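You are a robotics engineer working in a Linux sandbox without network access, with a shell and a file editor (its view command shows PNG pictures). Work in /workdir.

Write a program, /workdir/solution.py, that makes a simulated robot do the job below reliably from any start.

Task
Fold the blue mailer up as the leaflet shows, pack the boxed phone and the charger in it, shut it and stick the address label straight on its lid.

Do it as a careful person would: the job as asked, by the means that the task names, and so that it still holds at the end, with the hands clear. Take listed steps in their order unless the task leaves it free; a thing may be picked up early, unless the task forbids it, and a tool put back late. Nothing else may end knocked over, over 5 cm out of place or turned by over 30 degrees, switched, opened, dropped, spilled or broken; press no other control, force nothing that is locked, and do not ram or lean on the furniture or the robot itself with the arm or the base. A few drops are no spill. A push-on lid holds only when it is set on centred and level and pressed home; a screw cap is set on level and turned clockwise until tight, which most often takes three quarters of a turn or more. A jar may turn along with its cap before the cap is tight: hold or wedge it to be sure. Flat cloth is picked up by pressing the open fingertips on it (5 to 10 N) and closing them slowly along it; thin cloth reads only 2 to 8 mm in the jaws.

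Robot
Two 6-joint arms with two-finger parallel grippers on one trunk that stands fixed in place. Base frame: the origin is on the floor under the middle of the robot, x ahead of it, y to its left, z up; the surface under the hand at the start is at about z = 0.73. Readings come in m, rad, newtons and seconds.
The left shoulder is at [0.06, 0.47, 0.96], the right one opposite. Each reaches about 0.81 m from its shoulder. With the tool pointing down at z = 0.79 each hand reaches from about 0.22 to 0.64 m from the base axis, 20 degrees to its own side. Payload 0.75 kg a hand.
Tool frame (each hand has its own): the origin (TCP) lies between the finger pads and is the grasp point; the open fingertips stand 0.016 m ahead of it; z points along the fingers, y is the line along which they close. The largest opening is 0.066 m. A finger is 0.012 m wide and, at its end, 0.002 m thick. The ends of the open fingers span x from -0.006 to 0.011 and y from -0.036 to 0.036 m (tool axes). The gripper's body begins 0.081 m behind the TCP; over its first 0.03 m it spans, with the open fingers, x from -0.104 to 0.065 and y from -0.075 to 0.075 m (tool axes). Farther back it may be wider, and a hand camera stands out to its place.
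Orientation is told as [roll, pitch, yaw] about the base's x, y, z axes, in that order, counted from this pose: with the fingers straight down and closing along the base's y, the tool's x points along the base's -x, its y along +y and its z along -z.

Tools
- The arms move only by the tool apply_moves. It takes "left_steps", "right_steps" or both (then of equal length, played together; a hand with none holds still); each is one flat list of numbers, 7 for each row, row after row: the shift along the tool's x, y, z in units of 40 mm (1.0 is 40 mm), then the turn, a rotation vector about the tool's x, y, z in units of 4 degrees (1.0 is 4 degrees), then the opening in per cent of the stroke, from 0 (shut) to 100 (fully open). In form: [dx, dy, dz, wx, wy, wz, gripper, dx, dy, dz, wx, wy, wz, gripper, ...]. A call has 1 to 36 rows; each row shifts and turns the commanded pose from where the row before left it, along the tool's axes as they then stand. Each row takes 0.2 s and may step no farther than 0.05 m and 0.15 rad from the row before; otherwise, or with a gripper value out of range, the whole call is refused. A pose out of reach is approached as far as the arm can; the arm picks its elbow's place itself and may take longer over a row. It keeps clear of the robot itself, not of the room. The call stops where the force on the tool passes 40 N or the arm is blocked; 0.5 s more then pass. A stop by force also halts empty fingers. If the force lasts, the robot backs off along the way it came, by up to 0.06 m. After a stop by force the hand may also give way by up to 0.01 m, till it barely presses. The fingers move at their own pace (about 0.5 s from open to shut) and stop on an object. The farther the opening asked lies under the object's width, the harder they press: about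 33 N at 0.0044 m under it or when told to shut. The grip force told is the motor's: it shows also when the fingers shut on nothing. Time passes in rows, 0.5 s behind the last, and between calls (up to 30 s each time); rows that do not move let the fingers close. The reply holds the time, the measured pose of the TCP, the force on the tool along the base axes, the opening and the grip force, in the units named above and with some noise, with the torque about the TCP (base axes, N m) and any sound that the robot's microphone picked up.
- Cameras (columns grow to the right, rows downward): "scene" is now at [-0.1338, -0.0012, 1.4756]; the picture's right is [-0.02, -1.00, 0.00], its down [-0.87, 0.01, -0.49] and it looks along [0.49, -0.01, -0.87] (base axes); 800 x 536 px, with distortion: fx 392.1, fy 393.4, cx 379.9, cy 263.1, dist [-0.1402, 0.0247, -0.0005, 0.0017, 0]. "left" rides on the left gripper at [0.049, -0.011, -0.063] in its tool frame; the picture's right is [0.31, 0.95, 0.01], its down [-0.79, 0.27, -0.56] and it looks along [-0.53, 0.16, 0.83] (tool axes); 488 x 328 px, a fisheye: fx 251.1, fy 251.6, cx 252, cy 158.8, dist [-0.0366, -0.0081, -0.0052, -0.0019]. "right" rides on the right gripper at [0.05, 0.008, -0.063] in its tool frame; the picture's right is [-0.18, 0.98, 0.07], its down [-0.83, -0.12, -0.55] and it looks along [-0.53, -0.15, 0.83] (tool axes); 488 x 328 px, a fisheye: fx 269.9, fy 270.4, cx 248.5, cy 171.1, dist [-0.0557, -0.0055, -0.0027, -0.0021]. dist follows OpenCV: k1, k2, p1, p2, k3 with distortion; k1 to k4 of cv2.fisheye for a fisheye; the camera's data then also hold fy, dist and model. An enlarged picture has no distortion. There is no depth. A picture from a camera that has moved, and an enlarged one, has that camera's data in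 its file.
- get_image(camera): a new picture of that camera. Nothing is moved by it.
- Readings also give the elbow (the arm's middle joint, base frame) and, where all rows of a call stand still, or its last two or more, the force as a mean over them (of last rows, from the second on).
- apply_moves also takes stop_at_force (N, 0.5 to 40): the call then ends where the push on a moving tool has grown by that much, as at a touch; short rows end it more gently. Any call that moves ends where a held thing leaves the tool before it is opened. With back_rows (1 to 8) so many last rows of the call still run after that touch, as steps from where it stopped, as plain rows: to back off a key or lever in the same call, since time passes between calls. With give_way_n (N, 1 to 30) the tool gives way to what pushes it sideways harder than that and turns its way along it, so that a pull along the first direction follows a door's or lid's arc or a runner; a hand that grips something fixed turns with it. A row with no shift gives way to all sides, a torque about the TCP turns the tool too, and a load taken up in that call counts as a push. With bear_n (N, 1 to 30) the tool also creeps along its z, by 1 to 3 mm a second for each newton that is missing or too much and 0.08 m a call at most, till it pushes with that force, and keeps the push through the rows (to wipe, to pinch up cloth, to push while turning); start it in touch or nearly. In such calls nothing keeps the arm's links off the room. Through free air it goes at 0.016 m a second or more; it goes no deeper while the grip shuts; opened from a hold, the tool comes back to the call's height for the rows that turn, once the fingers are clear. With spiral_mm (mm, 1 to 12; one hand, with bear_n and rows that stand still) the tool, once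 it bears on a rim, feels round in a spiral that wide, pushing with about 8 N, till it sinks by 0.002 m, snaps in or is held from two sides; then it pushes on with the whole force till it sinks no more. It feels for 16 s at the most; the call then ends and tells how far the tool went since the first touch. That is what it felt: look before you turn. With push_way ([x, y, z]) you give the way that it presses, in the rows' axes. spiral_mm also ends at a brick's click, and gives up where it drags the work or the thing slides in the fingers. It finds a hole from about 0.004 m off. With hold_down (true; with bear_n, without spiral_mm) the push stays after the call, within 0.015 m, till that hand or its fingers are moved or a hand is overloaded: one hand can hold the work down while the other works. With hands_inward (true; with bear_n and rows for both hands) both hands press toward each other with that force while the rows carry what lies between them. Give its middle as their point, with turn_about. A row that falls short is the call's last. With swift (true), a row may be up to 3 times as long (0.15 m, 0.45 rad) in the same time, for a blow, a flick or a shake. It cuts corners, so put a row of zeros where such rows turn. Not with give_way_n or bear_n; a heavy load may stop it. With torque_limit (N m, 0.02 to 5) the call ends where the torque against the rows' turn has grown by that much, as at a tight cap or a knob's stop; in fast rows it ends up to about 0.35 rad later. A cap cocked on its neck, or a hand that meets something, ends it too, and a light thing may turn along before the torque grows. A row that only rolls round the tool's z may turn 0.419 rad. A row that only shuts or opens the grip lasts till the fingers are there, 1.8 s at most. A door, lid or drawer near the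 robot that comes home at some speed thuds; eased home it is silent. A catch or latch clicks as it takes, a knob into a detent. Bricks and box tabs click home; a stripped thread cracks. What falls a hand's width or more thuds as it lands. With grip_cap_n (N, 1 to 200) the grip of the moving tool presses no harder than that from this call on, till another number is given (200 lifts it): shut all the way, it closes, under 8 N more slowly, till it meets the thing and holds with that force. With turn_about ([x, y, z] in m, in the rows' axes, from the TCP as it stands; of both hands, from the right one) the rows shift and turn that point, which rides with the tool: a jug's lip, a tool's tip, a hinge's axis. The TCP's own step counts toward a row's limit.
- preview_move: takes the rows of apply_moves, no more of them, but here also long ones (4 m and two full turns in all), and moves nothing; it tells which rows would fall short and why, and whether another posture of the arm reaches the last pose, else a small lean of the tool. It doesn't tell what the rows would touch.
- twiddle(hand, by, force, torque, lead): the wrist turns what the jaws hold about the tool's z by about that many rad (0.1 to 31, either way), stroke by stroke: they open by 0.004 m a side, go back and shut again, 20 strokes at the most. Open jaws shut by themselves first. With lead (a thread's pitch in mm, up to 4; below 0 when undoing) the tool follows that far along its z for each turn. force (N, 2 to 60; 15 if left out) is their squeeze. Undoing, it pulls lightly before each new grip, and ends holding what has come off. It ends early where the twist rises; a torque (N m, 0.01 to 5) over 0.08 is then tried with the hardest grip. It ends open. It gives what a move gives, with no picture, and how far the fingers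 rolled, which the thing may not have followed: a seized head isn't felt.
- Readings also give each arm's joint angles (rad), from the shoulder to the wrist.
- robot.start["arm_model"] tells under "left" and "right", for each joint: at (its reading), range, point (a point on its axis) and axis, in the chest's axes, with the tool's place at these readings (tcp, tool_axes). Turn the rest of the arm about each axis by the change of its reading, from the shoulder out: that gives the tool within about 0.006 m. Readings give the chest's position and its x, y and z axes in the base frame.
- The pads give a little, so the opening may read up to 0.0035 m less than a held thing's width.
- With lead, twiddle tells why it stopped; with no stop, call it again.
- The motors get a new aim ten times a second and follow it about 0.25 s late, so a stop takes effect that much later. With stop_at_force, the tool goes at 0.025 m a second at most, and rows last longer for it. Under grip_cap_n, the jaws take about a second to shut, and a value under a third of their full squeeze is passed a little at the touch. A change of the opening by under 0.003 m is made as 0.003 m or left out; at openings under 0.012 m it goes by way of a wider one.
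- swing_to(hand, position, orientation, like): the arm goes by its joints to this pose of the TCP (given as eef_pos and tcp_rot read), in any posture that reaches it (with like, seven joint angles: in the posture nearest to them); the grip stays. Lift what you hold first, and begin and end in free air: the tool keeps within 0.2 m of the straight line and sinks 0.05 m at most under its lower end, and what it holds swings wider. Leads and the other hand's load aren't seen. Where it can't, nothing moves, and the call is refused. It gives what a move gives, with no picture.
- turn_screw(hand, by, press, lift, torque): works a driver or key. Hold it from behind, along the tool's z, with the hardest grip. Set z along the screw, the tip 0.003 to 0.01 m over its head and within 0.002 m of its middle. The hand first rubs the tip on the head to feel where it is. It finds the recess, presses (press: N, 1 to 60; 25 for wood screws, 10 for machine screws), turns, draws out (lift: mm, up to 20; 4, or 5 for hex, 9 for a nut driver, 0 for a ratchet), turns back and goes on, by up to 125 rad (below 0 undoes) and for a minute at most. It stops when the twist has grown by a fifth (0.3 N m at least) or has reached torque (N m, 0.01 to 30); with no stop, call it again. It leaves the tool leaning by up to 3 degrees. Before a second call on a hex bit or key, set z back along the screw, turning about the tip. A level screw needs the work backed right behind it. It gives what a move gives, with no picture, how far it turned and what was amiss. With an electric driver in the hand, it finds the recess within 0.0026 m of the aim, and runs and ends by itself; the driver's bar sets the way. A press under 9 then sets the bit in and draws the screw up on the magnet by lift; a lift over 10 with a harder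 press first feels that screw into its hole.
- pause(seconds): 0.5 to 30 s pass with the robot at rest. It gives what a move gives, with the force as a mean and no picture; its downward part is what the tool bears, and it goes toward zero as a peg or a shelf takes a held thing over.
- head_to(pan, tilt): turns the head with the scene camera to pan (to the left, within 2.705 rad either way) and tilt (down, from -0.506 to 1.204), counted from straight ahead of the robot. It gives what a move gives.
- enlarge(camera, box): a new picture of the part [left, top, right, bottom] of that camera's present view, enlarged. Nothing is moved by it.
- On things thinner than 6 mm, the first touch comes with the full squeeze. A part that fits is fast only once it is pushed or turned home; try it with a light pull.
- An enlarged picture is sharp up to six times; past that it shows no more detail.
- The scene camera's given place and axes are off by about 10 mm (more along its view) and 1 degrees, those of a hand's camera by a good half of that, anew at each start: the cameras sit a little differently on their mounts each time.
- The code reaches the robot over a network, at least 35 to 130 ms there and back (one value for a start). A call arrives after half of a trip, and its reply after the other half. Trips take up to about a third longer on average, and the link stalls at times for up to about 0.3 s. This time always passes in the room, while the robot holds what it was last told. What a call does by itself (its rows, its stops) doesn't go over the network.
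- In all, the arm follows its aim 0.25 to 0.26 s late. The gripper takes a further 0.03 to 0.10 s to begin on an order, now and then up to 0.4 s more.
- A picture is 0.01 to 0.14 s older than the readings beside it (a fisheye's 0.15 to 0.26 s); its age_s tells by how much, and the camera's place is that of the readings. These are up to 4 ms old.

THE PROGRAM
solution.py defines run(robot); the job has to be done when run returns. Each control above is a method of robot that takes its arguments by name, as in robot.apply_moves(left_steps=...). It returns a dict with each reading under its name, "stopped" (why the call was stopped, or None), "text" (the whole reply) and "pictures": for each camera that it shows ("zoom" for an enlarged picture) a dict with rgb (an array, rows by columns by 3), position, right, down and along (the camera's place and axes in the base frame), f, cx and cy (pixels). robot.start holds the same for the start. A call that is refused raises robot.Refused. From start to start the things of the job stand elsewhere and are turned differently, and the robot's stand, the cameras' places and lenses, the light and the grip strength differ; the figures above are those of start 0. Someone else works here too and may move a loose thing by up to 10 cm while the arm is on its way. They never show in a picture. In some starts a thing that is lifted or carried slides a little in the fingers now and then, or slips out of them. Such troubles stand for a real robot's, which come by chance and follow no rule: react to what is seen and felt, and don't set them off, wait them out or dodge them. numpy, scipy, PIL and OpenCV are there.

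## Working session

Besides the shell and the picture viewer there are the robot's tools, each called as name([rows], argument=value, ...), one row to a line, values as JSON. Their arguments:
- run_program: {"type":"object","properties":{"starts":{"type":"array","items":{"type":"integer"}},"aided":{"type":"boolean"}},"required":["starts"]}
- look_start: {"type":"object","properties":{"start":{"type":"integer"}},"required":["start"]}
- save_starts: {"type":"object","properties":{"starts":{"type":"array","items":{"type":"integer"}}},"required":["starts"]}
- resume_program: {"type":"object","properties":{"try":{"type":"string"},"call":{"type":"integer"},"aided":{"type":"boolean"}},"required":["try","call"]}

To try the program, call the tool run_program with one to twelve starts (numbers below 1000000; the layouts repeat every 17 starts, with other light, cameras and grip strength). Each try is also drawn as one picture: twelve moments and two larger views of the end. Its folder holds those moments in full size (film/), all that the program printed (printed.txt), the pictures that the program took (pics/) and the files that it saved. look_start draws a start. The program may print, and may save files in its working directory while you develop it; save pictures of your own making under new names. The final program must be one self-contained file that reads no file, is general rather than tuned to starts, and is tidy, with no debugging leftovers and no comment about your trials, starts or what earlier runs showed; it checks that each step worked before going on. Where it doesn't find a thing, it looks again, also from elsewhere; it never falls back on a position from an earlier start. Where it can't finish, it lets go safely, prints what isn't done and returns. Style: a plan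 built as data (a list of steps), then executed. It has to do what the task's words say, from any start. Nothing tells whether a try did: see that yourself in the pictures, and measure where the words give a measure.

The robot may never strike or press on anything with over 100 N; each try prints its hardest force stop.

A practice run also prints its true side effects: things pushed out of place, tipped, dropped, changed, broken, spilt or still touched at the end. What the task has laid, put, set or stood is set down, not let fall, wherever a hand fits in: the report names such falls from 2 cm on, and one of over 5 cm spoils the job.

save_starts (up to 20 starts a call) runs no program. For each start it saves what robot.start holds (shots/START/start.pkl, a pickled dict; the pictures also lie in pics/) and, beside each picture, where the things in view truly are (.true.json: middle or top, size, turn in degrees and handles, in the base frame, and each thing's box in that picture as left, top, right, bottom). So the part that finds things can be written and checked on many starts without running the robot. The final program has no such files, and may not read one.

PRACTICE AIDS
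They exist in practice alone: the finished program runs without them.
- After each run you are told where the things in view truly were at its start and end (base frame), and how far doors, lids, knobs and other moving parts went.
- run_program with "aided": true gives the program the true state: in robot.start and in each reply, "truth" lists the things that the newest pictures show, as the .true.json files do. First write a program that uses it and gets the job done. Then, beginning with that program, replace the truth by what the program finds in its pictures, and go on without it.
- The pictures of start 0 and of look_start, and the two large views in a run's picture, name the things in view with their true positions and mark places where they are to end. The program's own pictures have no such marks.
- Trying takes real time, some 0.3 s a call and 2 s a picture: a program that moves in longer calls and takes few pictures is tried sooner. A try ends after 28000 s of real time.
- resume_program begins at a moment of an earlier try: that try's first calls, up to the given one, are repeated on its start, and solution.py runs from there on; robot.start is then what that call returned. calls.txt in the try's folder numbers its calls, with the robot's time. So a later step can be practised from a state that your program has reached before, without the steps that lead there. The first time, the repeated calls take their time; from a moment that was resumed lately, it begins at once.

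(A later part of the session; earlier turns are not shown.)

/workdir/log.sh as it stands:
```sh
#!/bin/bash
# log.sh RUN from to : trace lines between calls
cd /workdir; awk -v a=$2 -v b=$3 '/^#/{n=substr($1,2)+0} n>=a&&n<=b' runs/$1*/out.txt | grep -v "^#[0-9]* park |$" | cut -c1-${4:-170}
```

run_program(starts=[0,5,10,13,14,15], aided=true)

```text
start 0: the program ran to its end; ended at 1189 s after 434 calls; force stops 0; side effects: none; picture: runs/070_start0/film.png
truly, at the start (base frame, m): blue mailer middle [0.317, -0.063, 0.732], turned -87.0 degrees; boxed phone middle [0.469, 0.3, 0.739], turned -59.0 degrees; blue mailer inside top [0.321, -0.062, 0.733], turned -87.0 degrees; charger middle [0.259, 0.244, 0.738], turned 174.0 degrees; address label middle [0.404, -0.347, 0.805], turned -83.0 degrees; blue mailer right back ear middle [0.403, -0.17, 0.732], turned to 0.0 degrees (shut 90.0, open 0.0); blue mailer right outer wall middle [0.324, -0.185, 0.732], turned to -0.0 degrees (shut 90.0, open 0.0); blue mailer right wall top middle [0.326, -0.218, 0.732], turned to -0.0 degrees (shut 90.0, open 0.0); blue mailer right inner wall middle [0.328, -0.25, 0.732], turned to -0.0 degrees (shut 90.0, open 0.0); blue mailer right lid wing middle [0.484, -0.157, 0.732], turned to 0.0 degrees (shut 90.0, open 0.0); blue mailer back wall middle [0.398, -0.058, 0.732], turned to -0.0 degrees (shut 90.0, open 0.0); label feeder middle [0.449, -0.342, 0.768], turned -83.0 degrees; blue mailer left inner wall middle [0.306, 0.125, 0.732], turned to -0.0 degrees (shut 90.0, open 0.0); blue mailer right front ear middle [0.244, -0.18, 0.732], turned to -0.0 degrees (shut 90.0, open 0.0); blue mailer lid middle [0.477, -0.053, 0.732], turned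 to -0.0 degrees (shut 90.0, open 0.0); blue mailer left wall top middle [0.308, 0.093, 0.732], turned to -0.0 degrees (shut 90.0, open 0.0)
truly, at the end (base frame, m): blue mailer middle [0.345, 0.043, 0.732], turned -89.0 degrees; charger middle [0.345, 0.046, 0.758], turned 92.0 degrees; address label middle [0.351, 0.025, 0.791], turned -86.0 degrees; blue mailer left wall top middle [0.343, 0.133, 0.791], turned to 83.0 degrees (shut 90.0, open 0.0); blue mailer right wall top middle [0.347, -0.047, 0.791], turned to 90.3 degrees (shut 90.0, open 0.0); blue mailer left outer wall middle [0.342, 0.136, 0.761], turned to 89.6 degrees (shut 90.0, open 0.0); blue mailer right outer wall middle [0.347, -0.051, 0.761], turned to 89.5 degrees (shut 90.0, open 0.0); blue mailer left front ear middle [0.313, 0.132, 0.76], turned to 89.4 degrees (shut 90.0, open 0.0); blue mailer right front ear middle [0.318, -0.048, 0.76], turned to 89.6 degrees (shut 90.0, open 0.0); blue mailer left inner wall middle [0.343, 0.129, 0.763], turned to 96.2 degrees (shut 90.0, open 0.0); blue mailer left lid wing middle [0.344, 0.125, 0.768], turned to 89.9 degrees (shut 90.0, open 0.0); blue mailer right inner wall middle [0.347, -0.044, 0.762], turned to 89.0 degrees (shut 90.0, open 0.0); blue mailer right lid wing middle [0.348, -0.039, 0.768], turned to 91.7 degrees (shut 90.0, open 0.0); label feeder middle [0.449, -0.342, 0.768], turned -83.0 degrees; blue mailer lid middle [0.345, 0.043, 0.789], turned to 90.7 degrees (shut 90.0, open 0.0); blue mailer tuck flap middle [0.296, 0.042, 0.762], turned to 88.9 degrees (shut 90.0, open 0.0)
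truly, parts that move: blue mailer right back ear turns from 90 (shut) to 0 (open) degrees: 0 at the start, -1.2 to 166.6 on the way, 89.5 at the end; blue mailer right outer wall turns from 90 (shut) to 0 (open) degrees: -0 at the start, -0 to 90.5 on the way, 89.5 at the end; blue mailer right wall top turns from 90 (shut) to 0 (open) degrees: -0 at the start, -0 to 93.2 on the way, 90.3 at the end; blue mailer right inner wall turns from 90 (shut) to 0 (open) degrees: -0 at the start, -0 to 111 on the way, 89 at the end; blue mailer right lid wing turns from 90 (shut) to 0 (open) degrees: 0 at the start, 0 to 158.6 on the way, 91.7 at the end; blue mailer back wall turns from 90 (shut) to 0 (open) degrees: -0 at the start, -0 to 139.3 on the way, 91.1 at the end; blue mailer left inner wall turns from 90 (shut) to 0 (open) degrees: -0 at the start, -0 to 110.4 on the way, 96.2 at the end; blue mailer right front ear turns from 90 (shut) to 0 (open) degrees: -0 at the start, -14.7 to 171.3 on the way, 89.6 at the end

start 5: the program ran to its end; ended at 1348 s after 498 calls; force stops 0; side effects: none; picture: runs/070_start5/film.png
truly, at the start (base frame, m): blue mailer middle [0.294, 0.073, 0.732], turned -123.0 degrees; boxed phone middle [0.418, 0.439, 0.739], turned -101.0 degrees; blue mailer inside top [0.297, 0.071, 0.734], turned -123.0 degrees; charger middle [0.267, 0.32, 0.739], turned 128.0 degrees; address label middle [0.428, -0.215, 0.806], turned -114.0 degrees; blue mailer right outer wall middle [0.227, -0.031, 0.732], turned to -0.0 degrees (shut 90.0, open 0.0); blue mailer right back ear middle [0.3, -0.065, 0.732], turned to 0.0 degrees (shut 90.0, open 0.0); blue mailer back wall middle [0.362, 0.029, 0.732], turned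 to -0.0 degrees (shut 90.0, open 0.0); blue mailer right wall top middle [0.21, -0.059, 0.732], turned to -0.0 degrees (shut 90.0, open 0.0); blue mailer right front ear middle [0.166, 0.021, 0.732], turned to -0.0 degrees (shut 90.0, open 0.0); blue mailer right inner wall middle [0.192, -0.086, 0.732], turned to -0.0 degrees (shut 90.0, open 0.0); blue mailer front wall middle [0.226, 0.116, 0.732], turned to 0.0 degrees (shut 90.0, open 0.0); blue mailer right lid wing middle [0.373, -0.101, 0.732], turned to 0.0 degrees (shut 90.0, open 0.0); blue mailer lid middle [0.429, -0.014, 0.732], turned to -0.0 degrees (shut 90.0, open 0.0); blue mailer left back ear middle [0.421, 0.124, 0.732], turned to 0.0 degrees (shut 90.0, open 0.0); blue mailer left inner wall middle [0.395, 0.231, 0.732], turned to -0.0 degrees (shut 90.0, open 0.0)
truly, at the end (base frame, m): blue mailer middle [0.331, 0.11, 0.732], turned -88.0 degrees; charger middle [0.333, 0.109, 0.759], turned 93.0 degrees; address label middle [0.341, 0.096, 0.791], turned -84.0 degrees; blue mailer right wall top middle [0.334, 0.02, 0.791], turned to 88.9 degrees (shut 90.0, open 0.0); blue mailer left wall top middle [0.329, 0.2, 0.792], turned to 82.5 degrees (shut 90.0, open 0.0); blue mailer right outer wall middle [0.335, 0.017, 0.762], turned to 89.5 degrees (shut 90.0, open 0.0); blue mailer left outer wall middle [0.328, 0.204, 0.762], turned to 89.6 degrees (shut 90.0, open 0.0); blue mailer right front ear middle [0.305, 0.019, 0.76], turned to 89.7 degrees (shut 90.0, open 0.0); blue mailer right inner wall middle [0.334, 0.024, 0.763], turned to 90.4 degrees (shut 90.0, open 0.0); blue mailer left front ear middle [0.299, 0.199, 0.76], turned to 89.4 degrees (shut 90.0, open 0.0); blue mailer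 right lid wing middle [0.335, 0.031, 0.768], turned to 96.9 degrees (shut 90.0, open 0.0); blue mailer left inner wall middle [0.329, 0.197, 0.763], turned to 96.7 degrees (shut 90.0, open 0.0); blue mailer left lid wing middle [0.33, 0.192, 0.767], turned to 90.4 degrees (shut 90.0, open 0.0); label feeder middle [0.469, -0.233, 0.768], turned -114.0 degrees; blue mailer lid middle [0.332, 0.11, 0.789], turned to 91.4 degrees (shut 90.0, open 0.0); blue mailer tuck flap middle [0.283, 0.109, 0.761], turned to 88.2 degrees (shut 90.0, open 0.0)
truly, parts that move: blue mailer right outer wall turns from 90 (shut) to 0 (open) degrees: -0 at the start, -4 to 90.4 on the way, 89.5 at the end; blue mailer right back ear turns from 90 (shut) to 0 (open) degrees: 0 at the start, -3.9 to 165.8 on the way, 89.6 at the end; blue mailer back wall turns from 90 (shut) to 0 (open) degrees: -0 at the start, -0.1 to 105.7 on the way, 91.1 at the end; blue mailer right wall top turns from 90 (shut) to 0 (open) degrees: -0 at the start, -0 to 95.9 on the way, 88.9 at the end; blue mailer right front ear turns from 90 (shut) to 0 (open) degrees: -0 at the start, -17.6 to 172 on the way, 89.7 at the end; blue mailer right inner wall turns from 90 (shut) to 0 (open) degrees: -0 at the start, -0.2 to 111.1 on the way, 90.4 at the end; blue mailer front wall turns from 90 (shut) to 0 (open) degrees: 0 at the start, 0 to 142.6 on the way, 89.3 at the end; blue mailer right lid wing turns from 90 (shut) to 0 (open) degrees: 0 at the start, 0 to 168.4 on the way, 96.9 at the end

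start 10: the program ran to its end; ended at 1297 s after 487 calls; force stops 1, the hardest at 45 N; side effects: none; picture: runs/070_start10/film.png
truly, at the start (base frame, m): blue mailer middle [0.269, 0.019, 0.732], turned -97.0 degrees; boxed phone middle [0.466, 0.292, 0.739], turned -149.0 degrees; blue mailer inside top [0.273, 0.019, 0.733], turned -97.0 degrees; charger middle [0.249, 0.375, 0.739], turned 146.0 degrees; address label middle [0.399, -0.221, 0.806], turned -109.0 degrees; blue mailer left inner wall middle [0.293, 0.206, 0.732], turned to -0.0 degrees (shut 90.0, open 0.0); blue mailer left wall top middle [0.289, 0.174, 0.732], turned to -0.0 degrees (shut 90.0, open 0.0); blue mailer right outer wall middle [0.253, -0.103, 0.732], turned to -0.0 degrees (shut 90.0, open 0.0); blue mailer right back ear middle [0.334, -0.102, 0.732], turned to 0.0 degrees (shut 90.0, open 0.0); blue mailer back wall middle [0.349, 0.009, 0.732], turned to -0.0 degrees (shut 90.0, open 0.0); blue mailer left outer wall middle [0.284, 0.141, 0.732], turned to -0.0 degrees (shut 90.0, open 0.0); blue mailer left back ear middle [0.362, 0.121, 0.732], turned to 0.0 degrees (shut 90.0, open 0.0); blue mailer right wall top middle [0.249, -0.135, 0.732], turned to -0.0 degrees (shut 90.0, open 0.0); blue mailer right front ear middle [0.176, -0.082, 0.732], turned to -0.0 degrees (shut 90.0, open 0.0); blue mailer front wall middle [0.189, 0.03, 0.732], turned to -0.0 degrees (shut 90.0, open 0.0); blue mailer right inner wall middle [0.245, -0.167, 0.732], turned to -0.0 degrees (shut 90.0, open 0.0)
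truly, at the end (base frame, m): blue mailer middle [0.335, 0.105, 0.732], turned -85.0 degrees; charger middle [0.334, 0.11, 0.759], turned 95.0 degrees; address label middle [0.343, 0.089, 0.791], turned -82.0 degrees; blue mailer left wall top middle [0.327, 0.195, 0.791], turned to 83.1 degrees (shut 90.0, open 0.0); blue mailer right wall top middle [0.343, 0.015, 0.791], turned to 86.0 degrees (shut 90.0, open 0.0); blue mailer left outer wall middle [0.326, 0.198, 0.762], turned to 89.6 degrees (shut 90.0, open 0.0); blue mailer right outer wall middle [0.343, 0.012, 0.762], turned to 89.5 degrees (shut 90.0, open 0.0); blue mailer left front ear middle [0.297, 0.192, 0.76], turned to 89.4 degrees (shut 90.0, open 0.0); blue mailer right front ear middle [0.314, 0.013, 0.76], turned to 89.6 degrees (shut 90.0, open 0.0); blue mailer left inner wall middle [0.327, 0.191, 0.763], turned to 96.1 degrees (shut 90.0, open 0.0); blue mailer left lid wing middle [0.328, 0.187, 0.767], turned to 89.0 degrees (shut 90.0, open 0.0); blue mailer right inner wall middle [0.343, 0.019, 0.763], turned to 93.3 degrees (shut 90.0, open 0.0); blue mailer right lid wing middle [0.343, 0.024, 0.767], turned to 90.8 degrees (shut 90.0, open 0.0); label feeder middle [0.442, -0.236, 0.768], turned -109.0 degrees; blue mailer lid middle [0.335, 0.105, 0.789], turned to 91.1 degrees (shut 90.0, open 0.0); grey lead middle [0.309, 0.511, 0.732]
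truly, parts that move: blue mailer left inner wall turns from 90 (shut) to 0 (open) degrees: -0 at the start, -0.4 to 110.4 on the way, 96.1 at the end; blue mailer left wall top turns from 90 (shut) to 0 (open) degrees: -0 at the start, -0 to 99.3 on the way, 83.1 at the end; blue mailer right outer wall turns from 90 (shut) to 0 (open) degrees: -0 at the start, -0 to 90.5 on the way, 89.5 at the end; blue mailer right back ear turns from 90 (shut) to 0 (open) degrees: 0 at the start, -1.1 to 163.6 on the way, 89.5 at the end; blue mailer back wall turns from 90 (shut) to 0 (open) degrees: -0 at the start, -0 to 109.8 on the way, 91.1 at the end; blue mailer left outer wall turns from 90 (shut) to 0 (open) degrees: -0 at the start, -0.1 to 90.5 on the way, 89.6 at the end; blue mailer left back ear turns from 90 (shut) to 0 (open) degrees: 0 at the start, -10.2 to 166.1 on the way, 89.5 at the end; blue mailer right wall top turns from 90 (shut) to 0 (open) degrees: -0 at the start, -0 to 87.9 on the way, 86 at the end

start 13: the program ran to its end; ended at 1219 s after 444 calls; force stops 1, the hardest at 40 N; side effects: none; picture: runs/070_start13/film.png
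truly, at the start (base frame, m): blue mailer middle [0.332, -0.087, 0.721], turned -96.0 degrees; boxed phone middle [0.537, 0.073, 0.728], turned 178.0 degrees; blue mailer inside top [0.336, -0.087, 0.723], turned -96.0 degrees; charger middle [0.268, 0.262, 0.729], turned -77.0 degrees; address label middle [0.458, -0.444, 0.795], turned -106.0 degrees; blue mailer left inner wall middle [0.352, 0.1, 0.721], turned to -0.0 degrees (shut 90.0, open 0.0); blue mailer left wall top middle [0.348, 0.068, 0.721], turned to -0.0 degrees (shut 90.0, open 0.0); blue mailer left back ear middle [0.423, 0.017, 0.721], turned to 0.0 degrees (shut 90.0, open 0.0); blue mailer left outer wall middle [0.345, 0.036, 0.721], turned to -0.0 degrees (shut 90.0, open 0.0); blue mailer left lid wing middle [0.503, -0.001, 0.721], turned to 0.0 degrees (shut 90.0, open 0.0); blue mailer left front ear middle [0.265, 0.033, 0.721], turned to -0.0 degrees (shut 90.0, open 0.0); blue mailer right back ear middle [0.4, -0.207, 0.721], turned to 0.0 degrees (shut 90.0, open 0.0); blue mailer right inner wall middle [0.313, -0.274, 0.721], turned to -0.0 degrees (shut 90.0, open 0.0); blue mailer right wall top middle [0.316, -0.242, 0.721], turned to -0.0 degrees (shut 90.0, open 0.0); blue mailer right outer wall middle [0.32, -0.209, 0.721], turned to -0.0 degrees (shut 90.0, open 0.0); blue mailer back wall middle [0.413, -0.095, 0.721], turned to -0.0 degrees (shut 90.0, open 0.0)
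truly, at the end (base frame, m): blue mailer middle [0.351, 0.0, 0.721], turned -89.0 degrees; charger middle [0.351, 0.001, 0.749], turned -90.0 degrees; address label middle [0.356, -0.019, 0.78], turned -88.0 degrees; blue mailer left wall top middle [0.35, 0.09, 0.781], turned to 82.3 degrees (shut 90.0, open 0.0); blue mailer right wall top middle [0.352, -0.091, 0.781], turned to 89.1 degrees (shut 90.0, open 0.0); blue mailer left outer wall middle [0.35, 0.093, 0.751], turned to 89.6 degrees (shut 90.0, open 0.0); blue mailer left front ear middle [0.321, 0.089, 0.75], turned to 89.4 degrees (shut 90.0, open 0.0); blue mailer right outer wall middle [0.352, -0.094, 0.751], turned to 89.5 degrees (shut 90.0, open 0.0); blue mailer left inner wall middle [0.35, 0.086, 0.753], turned to 96.9 degrees (shut 90.0, open 0.0); blue mailer left lid wing middle [0.351, 0.081, 0.757], turned to 90.8 degrees (shut 90.0, open 0.0); blue mailer right front ear middle [0.323, -0.091, 0.75], turned to 89.4 degrees (shut 90.0, open 0.0); blue mailer right inner wall middle [0.352, -0.087, 0.752], turned to 90.2 degrees (shut 90.0, open 0.0); blue mailer right lid wing middle [0.353, -0.082, 0.757], turned to 91.1 degrees (shut 90.0, open 0.0); blue mailer right back ear middle [0.38, -0.09, 0.749], turned to 89.5 degrees (shut 90.0, open 0.0); blue mailer lid middle [0.351, 0.0, 0.778], turned to 91.5 degrees (shut 90.0, open 0.0); blue mailer front wall middle [0.299, -0.001, 0.751], turned to 89.3 degrees (shut 90.0, open 0.0)
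truly, parts that move: blue mailer left inner wall turns from 90 (shut) to 0 (open) degrees: -0 at the start, -0.3 to 110.2 on the way, 96.9 at the end; blue mailer left wall top turns from 90 (shut) to 0 (open) degrees: -0 at the start, -0.2 to 99.4 on the way, 82.3 at the end; blue mailer left back ear turns from 90 (shut) to 0 (open) degrees: 0 at the start, -6.3 to 165.8 on the way, 89.5 at the end; blue mailer left outer wall turns from 90 (shut) to 0 (open) degrees: -0 at the start, -0 to 90.4 on the way, 89.6 at the end; blue mailer left lid wing turns from 90 (shut) to 0 (open) degrees: 0 at the start, -17.1 to 157 on the way, 90.8 at the end; blue mailer left front ear turns from 90 (shut) to 0 (open) degrees: -0 at the start, -20.4 to 170.5 on the way, 89.4 at the end; blue mailer right back ear turns from 90 (shut) to 0 (open) degrees: 0 at the start, -1.2 to 164.1 on the way, 89.5 at the end; blue mailer right inner wall turns from 90 (shut) to 0 (open) degrees: -0 at the start, -0 to 110.5 on the way, 90.2 at the end

start 14: the program ran to its end; ended at 409 s after 150 calls; force stops 0; side effects: none; picture: runs/070_start14/film.png
truly, at the start (base frame, m): blue mailer middle [0.358, 0.063, 0.735], turned -126.0 degrees; boxed phone middle [0.635, 0.186, 0.742], turned -1.0 degrees; blue mailer inside top [0.361, 0.06, 0.737], turned -126.0 degrees; charger middle [0.524, 0.381, 0.742], turned 104.0 degrees; address label middle [0.478, -0.389, 0.809], turned -79.0 degrees; blue mailer front wall middle [0.293, 0.11, 0.735], turned to 0.0 degrees (shut 90.0, open 0.0); blue mailer right outer wall middle [0.285, -0.037, 0.735], turned to -0.0 degrees (shut 90.0, open 0.0); blue mailer left front ear middle [0.36, 0.201, 0.735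], turned to -0.0 degrees (shut 90.0, open 0.0); blue mailer right wall top middle [0.266, -0.063, 0.735], turned to -0.0 degrees (shut 90.0, open 0.0); blue mailer right inner wall middle [0.247, -0.089, 0.735], turned to -0.0 degrees (shut 90.0, open 0.0); blue mailer right back ear middle [0.356, -0.075, 0.735], turned to 0.0 degrees (shut 90.0, open 0.0); blue mailer right front ear middle [0.227, 0.019, 0.735], turned to -0.0 degrees (shut 90.0, open 0.0); blue mailer left outer wall middle [0.43, 0.162, 0.735], turned to -0.0 degrees (shut 90.0, open 0.0); blue mailer left wall top middle [0.45, 0.189, 0.735], turned to -0.0 degrees (shut 90.0, open 0.0); blue mailer left inner wall middle [0.469, 0.215, 0.735], turned to -0.0 degrees (shut 90.0, open 0.0); blue mailer back wall middle [0.423, 0.015, 0.735], turned to -0.0 degrees (shut 90.0, open 0.0)
truly, at the end (base frame, m): blue mailer middle [0.399, 0.024, 0.735], turned -81.0 degrees; boxed phone middle [0.595, 0.279, 0.742], turned -1.0 degrees; blue mailer inside top [0.403, 0.025, 0.737], turned -81.0 degrees; charger middle [0.524, 0.381, 0.742], turned 104.0 degrees; address label middle [0.478, -0.389, 0.809], turned -79.0 degrees; blue mailer right inner wall middle [0.429, -0.161, 0.737], turned to 1.2 degrees (shut 90.0, open 0.0); blue mailer right wall top middle [0.424, -0.13, 0.736], turned to 1.1 degrees (shut 90.0, open 0.0); blue mailer left inner wall middle [0.369, 0.21, 0.736], turned to -0.0 degrees (shut 90.0, open 0.0); blue mailer left wall top middle [0.374, 0.178, 0.735], turned to 0.2 degrees (shut 90.0, open 0.0); blue mailer right outer wall middle [0.419, -0.097, 0.736], turned to 0.5 degrees (shut 90.0, open 0.0); blue mailer right front ear middle [0.339, -0.099, 0.741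], turned to 0.0 degrees (shut 90.0, open 0.0); blue mailer right back ear middle [0.485, -0.076, 0.757], turned to 0.1 degrees (shut 90.0, open 0.0); blue mailer left outer wall middle [0.38, 0.146, 0.735], turned to 0.1 degrees (shut 90.0, open 0.0); blue mailer right lid wing middle [0.534, -0.059, 0.82], turned to 0.0 degrees (shut 90.0, open 0.0); blue mailer left lid wing middle [0.5, 0.145, 0.821], turned to 4.1 degrees (shut 90.0, open 0.0); blue mailer left front ear middle [0.303, 0.123, 0.742], turned to 0.8 degrees (shut 90.0, open 0.0)
truly, parts that move: blue mailer front wall turns from 90 (shut) to 0 (open) degrees: 0 at the start, 0 to 35.1 on the way, 12.3 at the end; blue mailer right outer wall turns from 90 (shut) to 0 (open) degrees: -0 at the start, -0 to 2.7 on the way, 0.5 at the end; blue mailer left front ear turns from 90 (shut) to 0 (open) degrees: -0 at the start, -0 to 1.1 on the way, 0.8 at the end; blue mailer right wall top turns from 90 (shut) to 0 (open) degrees: -0 at the start, -0 to 3.5 on the way, 1.1 at the end; blue mailer right inner wall turns from 90 (shut) to 0 (open) degrees: -0 at the start, -0 to 3.1 on the way, 1.2 at the end; blue mailer right back ear turns from 90 (shut) to 0 (open) degrees: 0 at the start, 0 to 0.1 on the way, 0.1 at the end; blue mailer right front ear turns from 90 (shut) to 0 (open) degrees: -0 at the start, -0 to -0 on the way, 0 at the end; blue mailer left outer wall turns from 90 (shut) to 0 (open) degrees: -0 at the start, -0.1 to 0.7 on the way, 0.1 at the end

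start 15: the program ran to its end; ended at 1201 s after 433 calls; force stops 0; side effects: none; picture: runs/070_start15/film.png
truly, at the start (base frame, m): blue mailer middle [0.374, -0.041, 0.73], turned -78.0 degrees; boxed phone middle [0.52, 0.188, 0.737], turned -27.0 degrees; blue mailer inside top [0.378, -0.04, 0.732], turned -78.0 degrees; charger middle [0.252, 0.354, 0.738], turned -23.0 degrees; address label middle [0.468, -0.375, 0.804], turned -114.0 degrees; blue mailer left inner wall middle [0.335, 0.143, 0.73], turned to -0.0 degrees (shut 90.0, open 0.0); blue mailer left wall top middle [0.342, 0.111, 0.73], turned to -0.0 degrees (shut 90.0, open 0.0); blue mailer left outer wall middle [0.349, 0.079, 0.73], turned to -0.0 degrees (shut 90.0, open 0.0); blue mailer right front ear middle [0.319, -0.168, 0.73], turned to -0.0 degrees (shut 90.0, open 0.0); blue mailer left back ear middle [0.429, 0.085, 0.73], turned to 0.0 degrees (shut 90.0, open 0.0); blue mailer right outer wall middle [0.399, -0.162, 0.73], turned to -0.0 degrees (shut 90.0, open 0.0); blue mailer front wall middle [0.295, -0.058, 0.73], turned to 0.0 degrees (shut 90.0, open 0.0); blue mailer right wall top middle [0.406, -0.194, 0.73], turned to -0.0 degrees (shut 90.0, open 0.0); blue mailer right inner wall middle [0.413, -0.225, 0.73], turned to -0.0 degrees (shut 90.0, open 0.0); blue mailer left lid wing middle [0.51, 0.093, 0.73], turned to 0.0 degrees (shut 90.0, open 0.0); blue mailer left front ear middle [0.273, 0.052, 0.73], turned to -0.0 degrees (shut 90.0, open 0.0)
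truly, at the end (base frame, m): blue mailer middle [0.345, 0.016, 0.73], turned -87.0 degrees; charger middle [0.343, 0.024, 0.758], turned -86.0 degrees; address label middle [0.352, -0.002, 0.789], turned -85.0 degrees; blue mailer right wall top middle [0.351, -0.074, 0.789], turned to 90.4 degrees (shut 90.0, open 0.0); blue mailer left wall top middle [0.34, 0.106, 0.79], turned to 83.4 degrees (shut 90.0, open 0.0); blue mailer right outer wall middle [0.351, -0.078, 0.76], turned to 89.5 degrees (shut 90.0, open 0.0); blue mailer left outer wall middle [0.34, 0.109, 0.76], turned to 89.6 degrees (shut 90.0, open 0.0); blue mailer right front ear middle [0.322, -0.076, 0.759], turned to 89.4 degrees (shut 90.0, open 0.0); blue mailer left front ear middle [0.311, 0.104, 0.759], turned to 89.4 degrees (shut 90.0, open 0.0); blue mailer right inner wall middle [0.351, -0.07, 0.761], turned to 88.9 degrees (shut 90.0, open 0.0); blue mailer right lid wing middle [0.351, -0.065, 0.766], turned to 92.9 degrees (shut 90.0, open 0.0); blue mailer left inner wall middle [0.34, 0.102, 0.761], turned to 95.8 degrees (shut 90.0, open 0.0); blue mailer left lid wing middle [0.342, 0.097, 0.766], turned to 92.6 degrees (shut 90.0, open 0.0); blue mailer lid middle [0.346, 0.016, 0.787], turned to 91.5 degrees (shut 90.0, open 0.0); grey lead middle [0.361, 0.418, 0.731]; blue mailer front wall middle [0.294, 0.013, 0.76], turned to 89.3 degrees (shut 90.0, open 0.0)
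truly, parts that move: blue mailer left inner wall turns from 90 (shut) to 0 (open) degrees: -0 at the start, -0 to 110.5 on the way, 95.8 at the end; blue mailer left wall top turns from 90 (shut) to 0 (open) degrees: -0 at the start, -0 to 99.3 on the way, 83.4 at the end; blue mailer left outer wall turns from 90 (shut) to 0 (open) degrees: -0 at the start, -0 to 90.5 on the way, 89.6 at the end; blue mailer right front ear turns from 90 (shut) to 0 (open) degrees: -0 at the start, -17.3 to 164.5 on the way, 89.4 at the end; blue mailer left back ear turns from 90 (shut) to 0 (open) degrees: 0 at the start, -6.8 to 163.8 on the way, 89.5 at the end; blue mailer right outer wall turns from 90 (shut) to 0 (open) degrees: -0 at the start, -0 to 90.5 on the way, 89.5 at the end; blue mailer front wall turns from 90 (shut) to 0 (open) degrees: 0 at the start, 0 to 142.5 on the way, 89.3 at the end; blue mailer right wall top turns from 90 (shut) to 0 (open) degrees: -0 at the start, -0 to 94.6 on the way, 90.4 at the end
```

```bash
cd /workdir; mkdir -p old/src_070 && cp src/* old/src_070/; cat > brief.sh <<'EOF'
#!/bin/bash
# brief.sh RUN : troubles, repeats, stops
cd /workdir; for d in runs/$1*; do echo "== $d"; awk '/^STEP/{s=$2} /SEE/{n[s]++; m=substr($4,2)+0; if(m>0.025) print "  ["s"] "$0} !/^#/&&!/^STEP/&&!/heard: click/&&!/^CAL/{print "  ["s"] "$0} /REC.* NO/{print "  ["s"] "$0}' $d/out.txt | cut -c1-${2:-190}; done
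EOF
chmod +x brief.sh; ./brief.sh 070; grep "STEP\|SEE\|REC\|heard" runs/070_start5/out.txt | cut -c1-170
```

```text
== runs/070_start0
  [17] #326 REC charg scene NO s0.42 sh0.78 371 -17 y90.2 err(-6 0 0.2) | 
  [18]    STOP 344 stopped in row 34 (left hand): the arm was blocked; the commanded pose is now the measured one
  [18] fold the tuck flap: stopped in row 34 (left hand): the arm was blocked
  [22] END 23 call 434 t 1188
== runs/070_start10
  [2]    STOP 113 stopped in row 5 (left hand): the force on the tool passed its limit at 45 N (the readings are from after the stop); the commanded pose is now the measured one
  [2] lift the edge of the front wall: stopped in row 5 (left hand): the force on the tool passed its limit at 45 N (the readings are from after the stop)
  [16] #347 REC boxed scene NO s0.90 sh0.88 365 1 y88.1 err(20 -193 -2.9) | 
  [16]    TEXT 349 heard: thud
  [16] #350 REC boxed left NO s0.13 sh0.12 514 414 y23.7 err(45 72 28.7) | 
  [17] #378 REC charg scene NO s0.40 sh0.57 357 -10 y87.9 err(0 -2 -0.1) | 
  [18]    STOP 396 stopped in row 34 (left hand): the arm was blocked; the commanded pose is now the measured one
  [18] fold the tuck flap: stopped in row 34 (left hand): the arm was blocked
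  [22] END 23 call 487 t 1296
== runs/070_start13
  [2] lift the edge of the front wall: the left hand has no hold on the card's edge
  [2]    STOP 126 stopped in row 2 (left hand): the force on the tool passed its limit at 40 N (the readings are from after the stop); the commanded pose is now the measured one
  [2] lift the edge of the front wall: stopped in row 2 (left hand): the force on the tool passed its limit at 40 N (the readings are from after the stop)
  [17] #355 REC charg scene NO s0.32 sh0.55 346 -1 y90.2 err(-3 -5 -0.8) | 
  [22] END 23 call 444 t 1218
== runs/070_start14
  [3] Traceback (most recent call last):
  [3]   File "solution.py", line 2074, in run
  [3]     try: main(Spy(robot))
  [3]          ~~~~^^^^^^^^^^^^
  [3]   File "solution.py", line 2111, in main
  [3]     job.prepare(PREPARATION[1]); steps(job)
  [3]                                  ~~~~~^^^^^
  [3]   File "solution.py", line 2070, in steps
  [3]     save(job,k); print('STEP',k,s.name,'call',job.body.robot.n,'t',round(job.body.reply['t'])); job.carry_out(s,rest)
  [3]                                                                                                 ~~~~~~~~~~~~~^^^^^^^^
  [3]   File "solution.py", line 1926, in carry_out
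  [3]     raise Trouble("it didn't work in four tries")
  [3] <run_path>.Trouble: it didn't work in four tries
== runs/070_start15
  [17] #325 REC charg scene NO s0.40 sh0.62 369 -15 y90.9 err(-3 1 -0.1) | 
  [18]    STOP 343 stopped in row 32 (left hand): the arm was blocked; the commanded pose is now the measured one
  [18] fold the tuck flap: stopped in row 32 (left hand): the arm was blocked
  [22] END 23 call 433 t 1200
== runs/070_start5
  [2] lift the edge of the front wall: the left hand has no hold on the card's edge
  [16] #359 REC boxed scene NO s0.96 sh0.93 332 0 y79.4 err(-16 -193 0.4) | 
  [16]    TEXT 360 heard: thud
  [16] #361 REC boxed left NO s0.07 sh0.25 517 402 y81.8 err(59 78 7.8) | 
  [17] #389 REC charg scene NO s0.39 sh0.58 332 -7 y79.6 err(6 4 0.6) | 
  [18]    STOP 407 stopped in row 34 (left hand): the arm was blocked; the commanded pose is now the measured one
  [18] fold the tuck flap: stopped in row 34 (left hand): the arm was blocked
  [22] #496 SEE t1340 m0.048 box(335 114 y2.6) err(4 4 0.7) lfe96/89 | 
  [22] #497 SEE t1340 m0.047 box(335 114 y2.6) err(4 4 0.7) lfe96/89 | 
  [22] END 23 call 498 t 1340
#33 REC addre scene yes s0.97 sh1.00 435 -209 y-22.9 err(7 6 1.1) | 
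#34 REC addre scene yes s0.97 sh1.00 435 -210 y-23.0 err(7 5 1.0) | 
#36 REC boxed scene yes s1.00 sh1.00 415 440 y80.3 err(-3 1 1.3) | 
#37 REC boxed scene yes s1.00 sh1.00 415 439 y80.1 err(-3 0 1.1) | 
#39 REC charg scene yes s0.98 sh1.00 267 320 y-50.9 err(0 0 1.1) | 
#40 REC charg scene yes s0.98 sh1.00 267 320 y-51.0 err(0 0 1.0) | 
#44 REC boxed left yes s0.58 sh0.75 417 444 y80.0 err(-1 5 1.0) | 
#50 REC boxed scene yes s1.00 sh1.00 381 433 y80.3 err(-2 0 1.3) | 
#51 REC boxed scene yes s1.00 sh1.00 381 433 y80.2 err(-2 0 1.2) | 
#53 REC charg left yes s0.91 sh0.98 267 320 y-50.9 err(0 0 1.1) | 
#59 REC charg scene yes s0.98 sh1.00 285 427 y-51.0 err(-2 -1 1.0) | 
#60 REC charg scene yes s0.99 sh0.98 285 427 y-51.1 err(-2 -1 0.9) | 
#62 REC boxed left yes s0.58 sh0.75 383 438 y80.2 err(0 5 1.2) | 
#68 REC boxed scene yes s1.00 sh1.00 509 401 y76.0 err(-3 2 1.0) | 
#69 REC boxed scene yes s1.00 sh1.00 509 401 y76.0 err(-3 2 1.0) | 
#71 SEE t113 m0.001 box(297 75 y-31.8) err(3 2 1.0)  | 
STEP 0 lift the edge of a wing call 71 t 114
#78 SEE t131 m0.000 box(315 20 y-12.1) err(4 3 0.7)  | 
#79 SEE t131 m0.001 box(315 20 y-12.1) err(4 3 0.7)  | 
#86 SEE t147 m0.001 box(309 37 y-2.1) err(3 2 1.0)  | 
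#97 SEE t175 m0.001 box(311 31 y-2.7) err(3 2 0.9) lw11 | 
STEP 1 raise the back wall call 97 t 176
#114 SEE t234 m0.001 box(308 36 y-1.3) err(4 3 0.8) B55/53 L-1/5 lw10/4 | 
STEP 2 lift the edge of the front wall call 114 t 235
#121 SEE t254 m0.001 box(342 84 y-7.5) err(3 3 1.0) L-1/4 lw4/4 | 
#130 SEE t279 m0.001 box(337 85 y-7.0) err(3 2 1.0) F7/6 L-0/4 | 
#137 SEE t297 m0.001 box(342 90 y-7.4) err(3 2 0.9) L-0/4 | 
#147 SEE t323 m0.001 box(354 93 y-3.1) err(3 2 0.9) F16/16 | 
STEP 3 fold the front wall up call 147 t 324
#154 SEE t342 m0.001 box(343 87 y-6.2) err(3 3 0.9)  | 
#166 SEE t388 m0.001 box(345 88 y-6.7) err(3 3 0.8) F86/85 T8 lfe-5/-6 rfe-6/-6 | 
STEP 4 fold the back wall up call 166 t 389
#184 SEE t467 m0.003 box(340 90 y-8.2) err(4 2 0.6) B83/81 T3 | 
STEP 5 fold the left back ear in call 184 t 467
#196 SEE t510 m0.001 box(341 91 y-8.0) err(3 2 0.9) B63/62 lbe100/100 lw24/24 | 
STEP 6 fold the right back ear in call 196 t 511
#207 SEE t548 m0.001 box(344 91 y-8.6) err(3 2 0.9) lw21/18 rbe98 | 
STEP 7 fold the left front ear in call 207 t 548
#218 SEE t582 m0.001 box(342 92 y-8.5) err(3 2 1.0) lfe95/94 | 
STEP 8 fold the right front ear in call 218 t 582
#229 SEE t615 m0.001 box(344 92 y-9.1) err(3 3 0.8) rfe103/101 | 
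STEP 9 bend the lid back call 229 t 616
#236 SEE t633 m0.004 box(378 96 y11.5) err(3 3 0.9)  | 
#257 SEE t696 m0.002 box(382 98 y9.9) err(3 3 0.9) B78 L-38 lw15/8 rfe91/86 rbe88 | 
STEP 10 crease the right side wall call 257 t 697
#265 SEE t720 m0.004 box(355 88 y-7.6) err(3 3 1.1) lw14/8 | 
#288 SEE t792 m0.003 box(354 85 y-9.4) err(4 3 0.8) B88/87 L-39/-35 lbe101/92 lw14/8 ro9 | 
STEP 11 raise the right side wall call 288 t 793
#295 SEE t813 m0.002 box(354 86 y-9.8) err(4 4 0.8) L-40/-35 lbe101/92 lw13/8 ro39 | 
STEP 12 roll and lock the right side wall call 295 t 814
   TEXT 301 heard: click
#306 SEE t842 m0.002 box(354 85 y-9.6) err(4 4 0.9) F88/88 L-40/-35 lbe101/91 ro89 ri180 rw3/7 | 
STEP 13 crease the left side wall call 306 t 843
#314 SEE t862 m0.002 box(326 -11 y-9.9) err(5 3 1.0) lbe92 rw3/7 | 
#323 SEE t889 m0.002 box(325 -12 y-10.2) err(5 3 0.8) lo10 rw3/7 | 
STEP 14 raise the left side wall call 323 t 890
#329 SEE t909 m0.002 box(325 -12 y-10.3) err(5 3 0.8) lo42 rw3/7 | 
STEP 15 roll and lock the left side wall call 329 t 909
   TEXT 335 heard: click
#340 SEE t937 m0.002 box(327 -13 y-10.8) err(6 3 1.1) lo89 li176 lw13/8 rw3/7 | 
STEP 16 pack the boxed phone call 340 t 938
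#345 REC boxed left yes s0.49 sh0.72 512 405 y76.1 err(0 6 1.1) | 
#351 REC boxed scene yes s0.56 sh0.85 324 -13 y79.2 err(1 4 1.2) | 
#358 SEE t979 m0.002 box(326 -10 y-10.6) err(5 3 0.7) lfe94/89 lw13/8 | 
#359 REC boxed scene NO s0.96 sh0.93 332 0 y79.4 err(-16 -193 0.4) | 
   TEXT 360 heard: thud
#361 REC boxed left NO s0.07 sh0.25 517 402 y81.8 err(59 78 7.8) | 
#364 REC boxed scene yes s1.00 sh1.00 457 326 y74.7 err(-1 2 0.7) | 
#365 REC boxed scene yes s1.00 sh1.00 456 326 y74.7 err(-2 2 0.7) | 
#367 REC boxed left yes s0.49 sh0.73 459 329 y74.7 err(1 5 0.7) | 
#373 REC boxed scene yes s0.58 sh0.43 324 -13 y85.7 err(1 4 6.7) | 
#380 SEE t1024 m0.002 box(328 -7 y-11.2) err(5 3 0.9) lfe95/89 lw13/9 | 
#381 REC boxed scene yes s0.97 sh1.00 329 -8 y78.9 err(5 2 0.9) | 
STEP 17 pack the charger call 381 t 1025
#383 REC charg left yes s0.94 sh0.92 287 430 y-51.0 err(0 2 1.0) | 
#389 REC charg scene NO s0.39 sh0.58 332 -7 y79.6 err(6 4 0.6) | 
#396 SEE t1056 m0.002 box(328 -7 y-11.2) err(5 3 0.9) lfe95/89 | 
#397 REC charg scene yes s0.98 sh0.98 331 -10 y79.5 err(5 3 0.5) | 
STEP 18 fold the tuck flap call 397 t 1056
#402 SEE t1072 m0.001 box(352 114 y1.0) err(3 2 1.1)  | 
#415 SEE t1108 m0.000 box(337 117 y5.7) err(3 3 0.8) T57 lfe95/89 lw-5/-4 | 
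#424 SEE t1142 m0.000 box(334 116 y5.3) err(4 3 0.5) L0/-2 T77/78 lfe96/89 | 
STEP 19 fold the right wing call 424 t 1143
#431 SEE t1164 m0.002 box(330 115 y4.3) err(4 3 0.5) lfe96/89 rw98/98 | 
STEP 20 fold the left wing call 431 t 1164
#442 SEE t1196 m0.000 box(329 115 y4.3) err(4 3 0.5) lw91/91 | 
STEP 21 shut the lid call 442 t 1197
#469 SEE t1267 m0.000 box(334 115 y2.7) err(3 4 0.9) L91/91 T90 lfe96/89 | 
STEP 22 stick the address label on call 469 t 1268
#472 REC addre scene yes s0.96 sh1.00 435 -210 y-23.0 err(7 5 1.0) | 
#478 REC addre scene yes s0.48 sh0.73 331 93 y-0.2 err(-1 2 -3.2) | 
#496 SEE t1340 m0.048 box(335 114 y2.6) err(4 4 0.7) lfe96/89 | 
#497 SEE t1340 m0.047 box(335 114 y2.6) err(4 4 0.7) lfe96/89 | 
#498 REC addre scene yes s1.00 sh1.00 344 98 y7.2 err(3 2 1.2) | 
```

```bash
cd /workdir && ./log.sh 070_start14 48 150 190 | grep -v "let_go\|release" | head -90
```

```text
#48 slide L[58 310 107] e[1 -2 0] F[-1 -1 -3] g23.6 |
#49 locate L[-286 237 238] e[-2 2 -1] F[3 1 1] g23.6 |
#50 REC boxed scene yes s1.00 sh1.00 590 284 y0.1 err(-5 5 1.1) | 
#51 REC boxed scene yes s1.00 sh1.00 589 283 y0.1 err(-6 4 1.1) | 
#53 SEE t82 m0.000 box(358 64 y-35.0) err(0 1 1.1)  | 
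STEP 0 lift the edge of a wing call 53 t 83
#55 move_mailer L[38 123 5] e[-2 0 -4] F[5 1 1] g0.0 R[40 -124 9] e[0 -1 0] F[1 -1 3] g0.0 |
#56 move_mailer L[38 123 2] e[-2 0 0] F[-10 0 18] g0.0 R[40 -124 2] e[0 -1 0] F[-1 -3 14] g0.0 |
#57 move_mailer L[-71 78 2] e[4 -4 0] F[3 -5 7] g0.0 R[76 -117 2] e[6 0 0] F[3 1 11] g0.0 | box(318 51 735 y-5 t0)
#58 move_mailer L[40 123 79] e[0 0 -1] F[-1 0 -3] g0.0 R[38 -123 80] e[-2 0 0] F[0 -1 -3] g0.0 | box(317 53 735 y-6 t0)
#60 SEE t102 m0.000 box(318 53 y-4.5) err(1 0 1.3)  | 
#62 prise_wing L[119 140 99] e[-1 0 -1] F[-4 3 0] g64.0 |
#63 prise L[166 71 9] e[0 0 -2] F[-3 3 3] g64.0 |
#64 prise L[166 70 3] e[0 -1 1] F[-1 -1 20] g64.4 |
#65 prise L[166 73 3] e[0 2 1] F[-10 9 23] g59.2 | lw5
#66 prise L[166 74 2] e[0 3 0] F[-8 8 19] g51.2 | lw31
#67 prise L[168 69 9] e[2 -2 6] F[2 -2 -3] g51.6 | lw10 box(318 49 735 y-6 t0)
#68 prise L[166 71 19] e[0 0 -1] F[5 -6 -3] g65.6 |
#69 prise L[166 71 69] e[0 1 -1] F[5 -5 -2] g65.6 |
#71 SEE t130 m0.000 box(319 49 y-5.2) err(0 0 1.2) lw10 | 
STEP 1 raise the back wall call 71 t 130
#72 hold_down R[-13 -55 9] e[-3 0 0] F[0 0 2] g0.0 |
#73 hold_down R[-13 -56 3] e[-3 -1 1] F[-1 -2 23] g0.0 |
#75 raise_back L[176 142 7] e[0 0 -2] F[-5 2 3] g36.0 |
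#76 raise_back L[176 121 2] e[0 1 -1] F[-5 3 2] g36.0 | lw12
#77 raise_back L[175 102 20] e[-1 -1 0] F[3 -3 1] g2.0 | B2 lw39
#78 swing_back L[77 109 123] e[0 -1 0] F[-2 -2 3] g1.6 | B71 L10 lw-1 box(316 50 735 y-4 t0)
#81 swing_back L[-4 108 116] e[1 -1 3] F[3 -1 0] g1.6 | B109 L12 lw-8 box(313 53 736 y-7 t0)
#83 swing_back L[114 110 109] e[1 0 -1] F[4 -1 -2] g1.6 | B57 L1 lw10 box(318 52 735 y-5 t0)
#88 SEE t190 m0.000 box(319 52 y-3.7) err(1 1 1.2) B56/56 | 
STEP 2 lift the edge of the front wall call 88 t 191
#90 move_mailer L[19 124 7] e[-1 1 -2] F[1 -2 2] g0.0 R[19 -123 9] e[-1 0 0] F[1 1 2] g0.0 |
#91 move_mailer L[19 123 2] e[-1 0 0] F[0 4 20] g0.0 R[19 -124 2] e[-1 -1 0] F[-1 -4 15] g0.0 |
#92 move_mailer L[72 93 2] e[1 2 0] F[3 1 18] g0.0 R[108 -156 1] e[2 -4 -1] F[0 -4 18] g0.0 | B53 box(380 14 735 y3 t0)
#93 move_mailer L[20 123 79] e[0 0 -1] F[0 2 -4] g0.0 R[20 -122 81] e[0 1 1] F[0 0 -3] g0.0 |
#95 SEE t211 m0.000 box(380 16 y3.8) err(1 1 1.3) B50/53 | 
#97 prise L[-48 39 9] e[-1 -1 -2] F[1 -2 1] g64.8 |
#98 prise L[-49 41 2] e[-1 1 0] F[0 5 28] g65.2 |
#99 prise L[-53 40 2] e[-6 0 0] F[-7 9 21] g60.0 | F4 box(378 14 735 y3 t0)
#100 prise L[-52 39 2] e[-4 -1 0] F[-6 7 19] g57.2 | F35 box(380 14 735 y3 t0)
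#101 prise L[-46 29 28] e[1 -11 25] F[0 0 -3] g58.0 | F13 ro3 rt2 ri2 box(389 8 753 y6 t7)
#102 prise L[-49 32 42] e[-1 -8 22] F[2 -4 -3] g66.0 | box(386 13 763 y7 t11)
#103 prise L[-50 32 92] e[-2 -8 22] F[3 -5 -1] g66.0 | B51 ro1 box(390 13 735 y9 t0)
#104 park | L-0
#105 SEE t238 m0.000 box(391 15 y10.4) err(1 2 1.2) F13/12 | 
STEP 3 fold the front wall up call 105 t 239
#107 hold_down R[31 -9 3] e[-4 3 -6] F[-6 -4 6] g0.8 | box(391 15 735 y9 t0)
#108 hold_down R[33 -7 3] e[-2 5 1] F[-1 0 25] g0.8 | box(393 17 735 y9 t0)
#109 fold_front L[-118 34 46] e[-3 -8 21] F[1 -1 2] g64.8 |
#110 fold_front L[-119 37 22] e[-6 -5 19] F[-2 5 2] g64.8 |
#111 fold_front L[-15 40 42] e[2 -2 14] F[-4 4 2] g30.4 |
#113 fold_front L[-67 35 66] e[-2 -7 22] F[-2 5 1] g30.4 |
#117 SEE t282 m0.000 box(393 18 y10.4) err(0 2 1.1) F13/12 | 
#118 hold_down R[31 -10 3] e[-4 2 -6] F[-5 -5 5] g0.0 |
#119 hold_down R[32 -8 3] e[-3 4 1] F[-3 -1 25] g0.0 | box(395 19 735 y9 t0)
#120 fold_front L[-118 34 46] e[-3 -8 20] F[1 -3 2] g65.2 |
#121 fold_front L[-119 35 22] e[-5 -7 19] F[-1 2 2] g65.2 |
#122 fold_front L[-14 38 43] e[3 -4 14] F[-4 5 2] g30.0 |
#124 fold_front L[-66 33 64] e[-2 -9 21] F[-3 6 1] g30.0 |
#128 SEE t324 m0.000 box(395 21 y10.3) err(1 2 1.1) F13/12 | 
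#129 hold_down R[32 -8 3] e[-3 4 -6] F[-4 -3 5] g0.0 | box(396 21 735 y9 t0)
#130 hold_down R[33 -7 2] e[-2 5 0] F[0 -2 35] g0.0 |
#131 fold_front L[-119 33 45] e[-4 -9 20] F[0 -1 3] g65.6 |
#132 fold_front L[-118 34 22] e[-4 -8 19] F[-2 3 2] g65.6 |
#133 fold_front L[-14 38 41] e[3 -4 13] F[-3 4 0] g29.6 |
#135 fold_front L[-66 34 64] e[-2 -8 21] F[-3 6 1] g29.6 |
#139 SEE t366 m0.000 box(398 24 y10.2) err(1 2 1.0) F13/12 | 
#140 hold_down R[31 -11 3] e[-4 1 -6] F[-5 -3 6] g0.0 | box(398 23 735 y9 t0)
#141 hold_down R[32 -9 3] e[-3 3 1] F[-1 -1 27] g0.0 |
#142 fold_front L[-117 34 45] e[-3 -8 20] F[2 -2 2] g64.8 |
#143 fold_front L[-119 35 22] e[-5 -7 19] F[-2 4 1] g64.8 |
#144 fold_front L[-15 39 41] e[2 -3 13] F[-3 3 1] g30.0 |
#146 fold_front L[-67 33 64] e[-3 -9 21] F[-2 5 1] g30.0 |
#150 SEE t408 m0.000 box(400 26 y10.2) err(1 2 1.0) F13/12 | 
Traceback (most recent call last):
  File "solution.py", line 2074, in run
    try: main(Spy(robot))
         ~~~~^^^^^^^^^^^^
  File "solution.py", line 2111, in main
    job.prepare(PREPARATION[1]); steps(job)
                                 ~~~~~^^^^^
  File "solution.py", line 2070, in steps
    save(job,k); print('STEP',k,s.name,'call',job.body.robot.n,'t',round(job.body.reply['t'])); job.carry_out(s,rest)
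                                                                                                ~~~~~~~~~~~~~^^^^^^^^
  File "solution.py", line 1926, in carry_out
    raise Trouble("it didn't work in four tries")
<run_path>.Trouble: it didn't work in four tries
```

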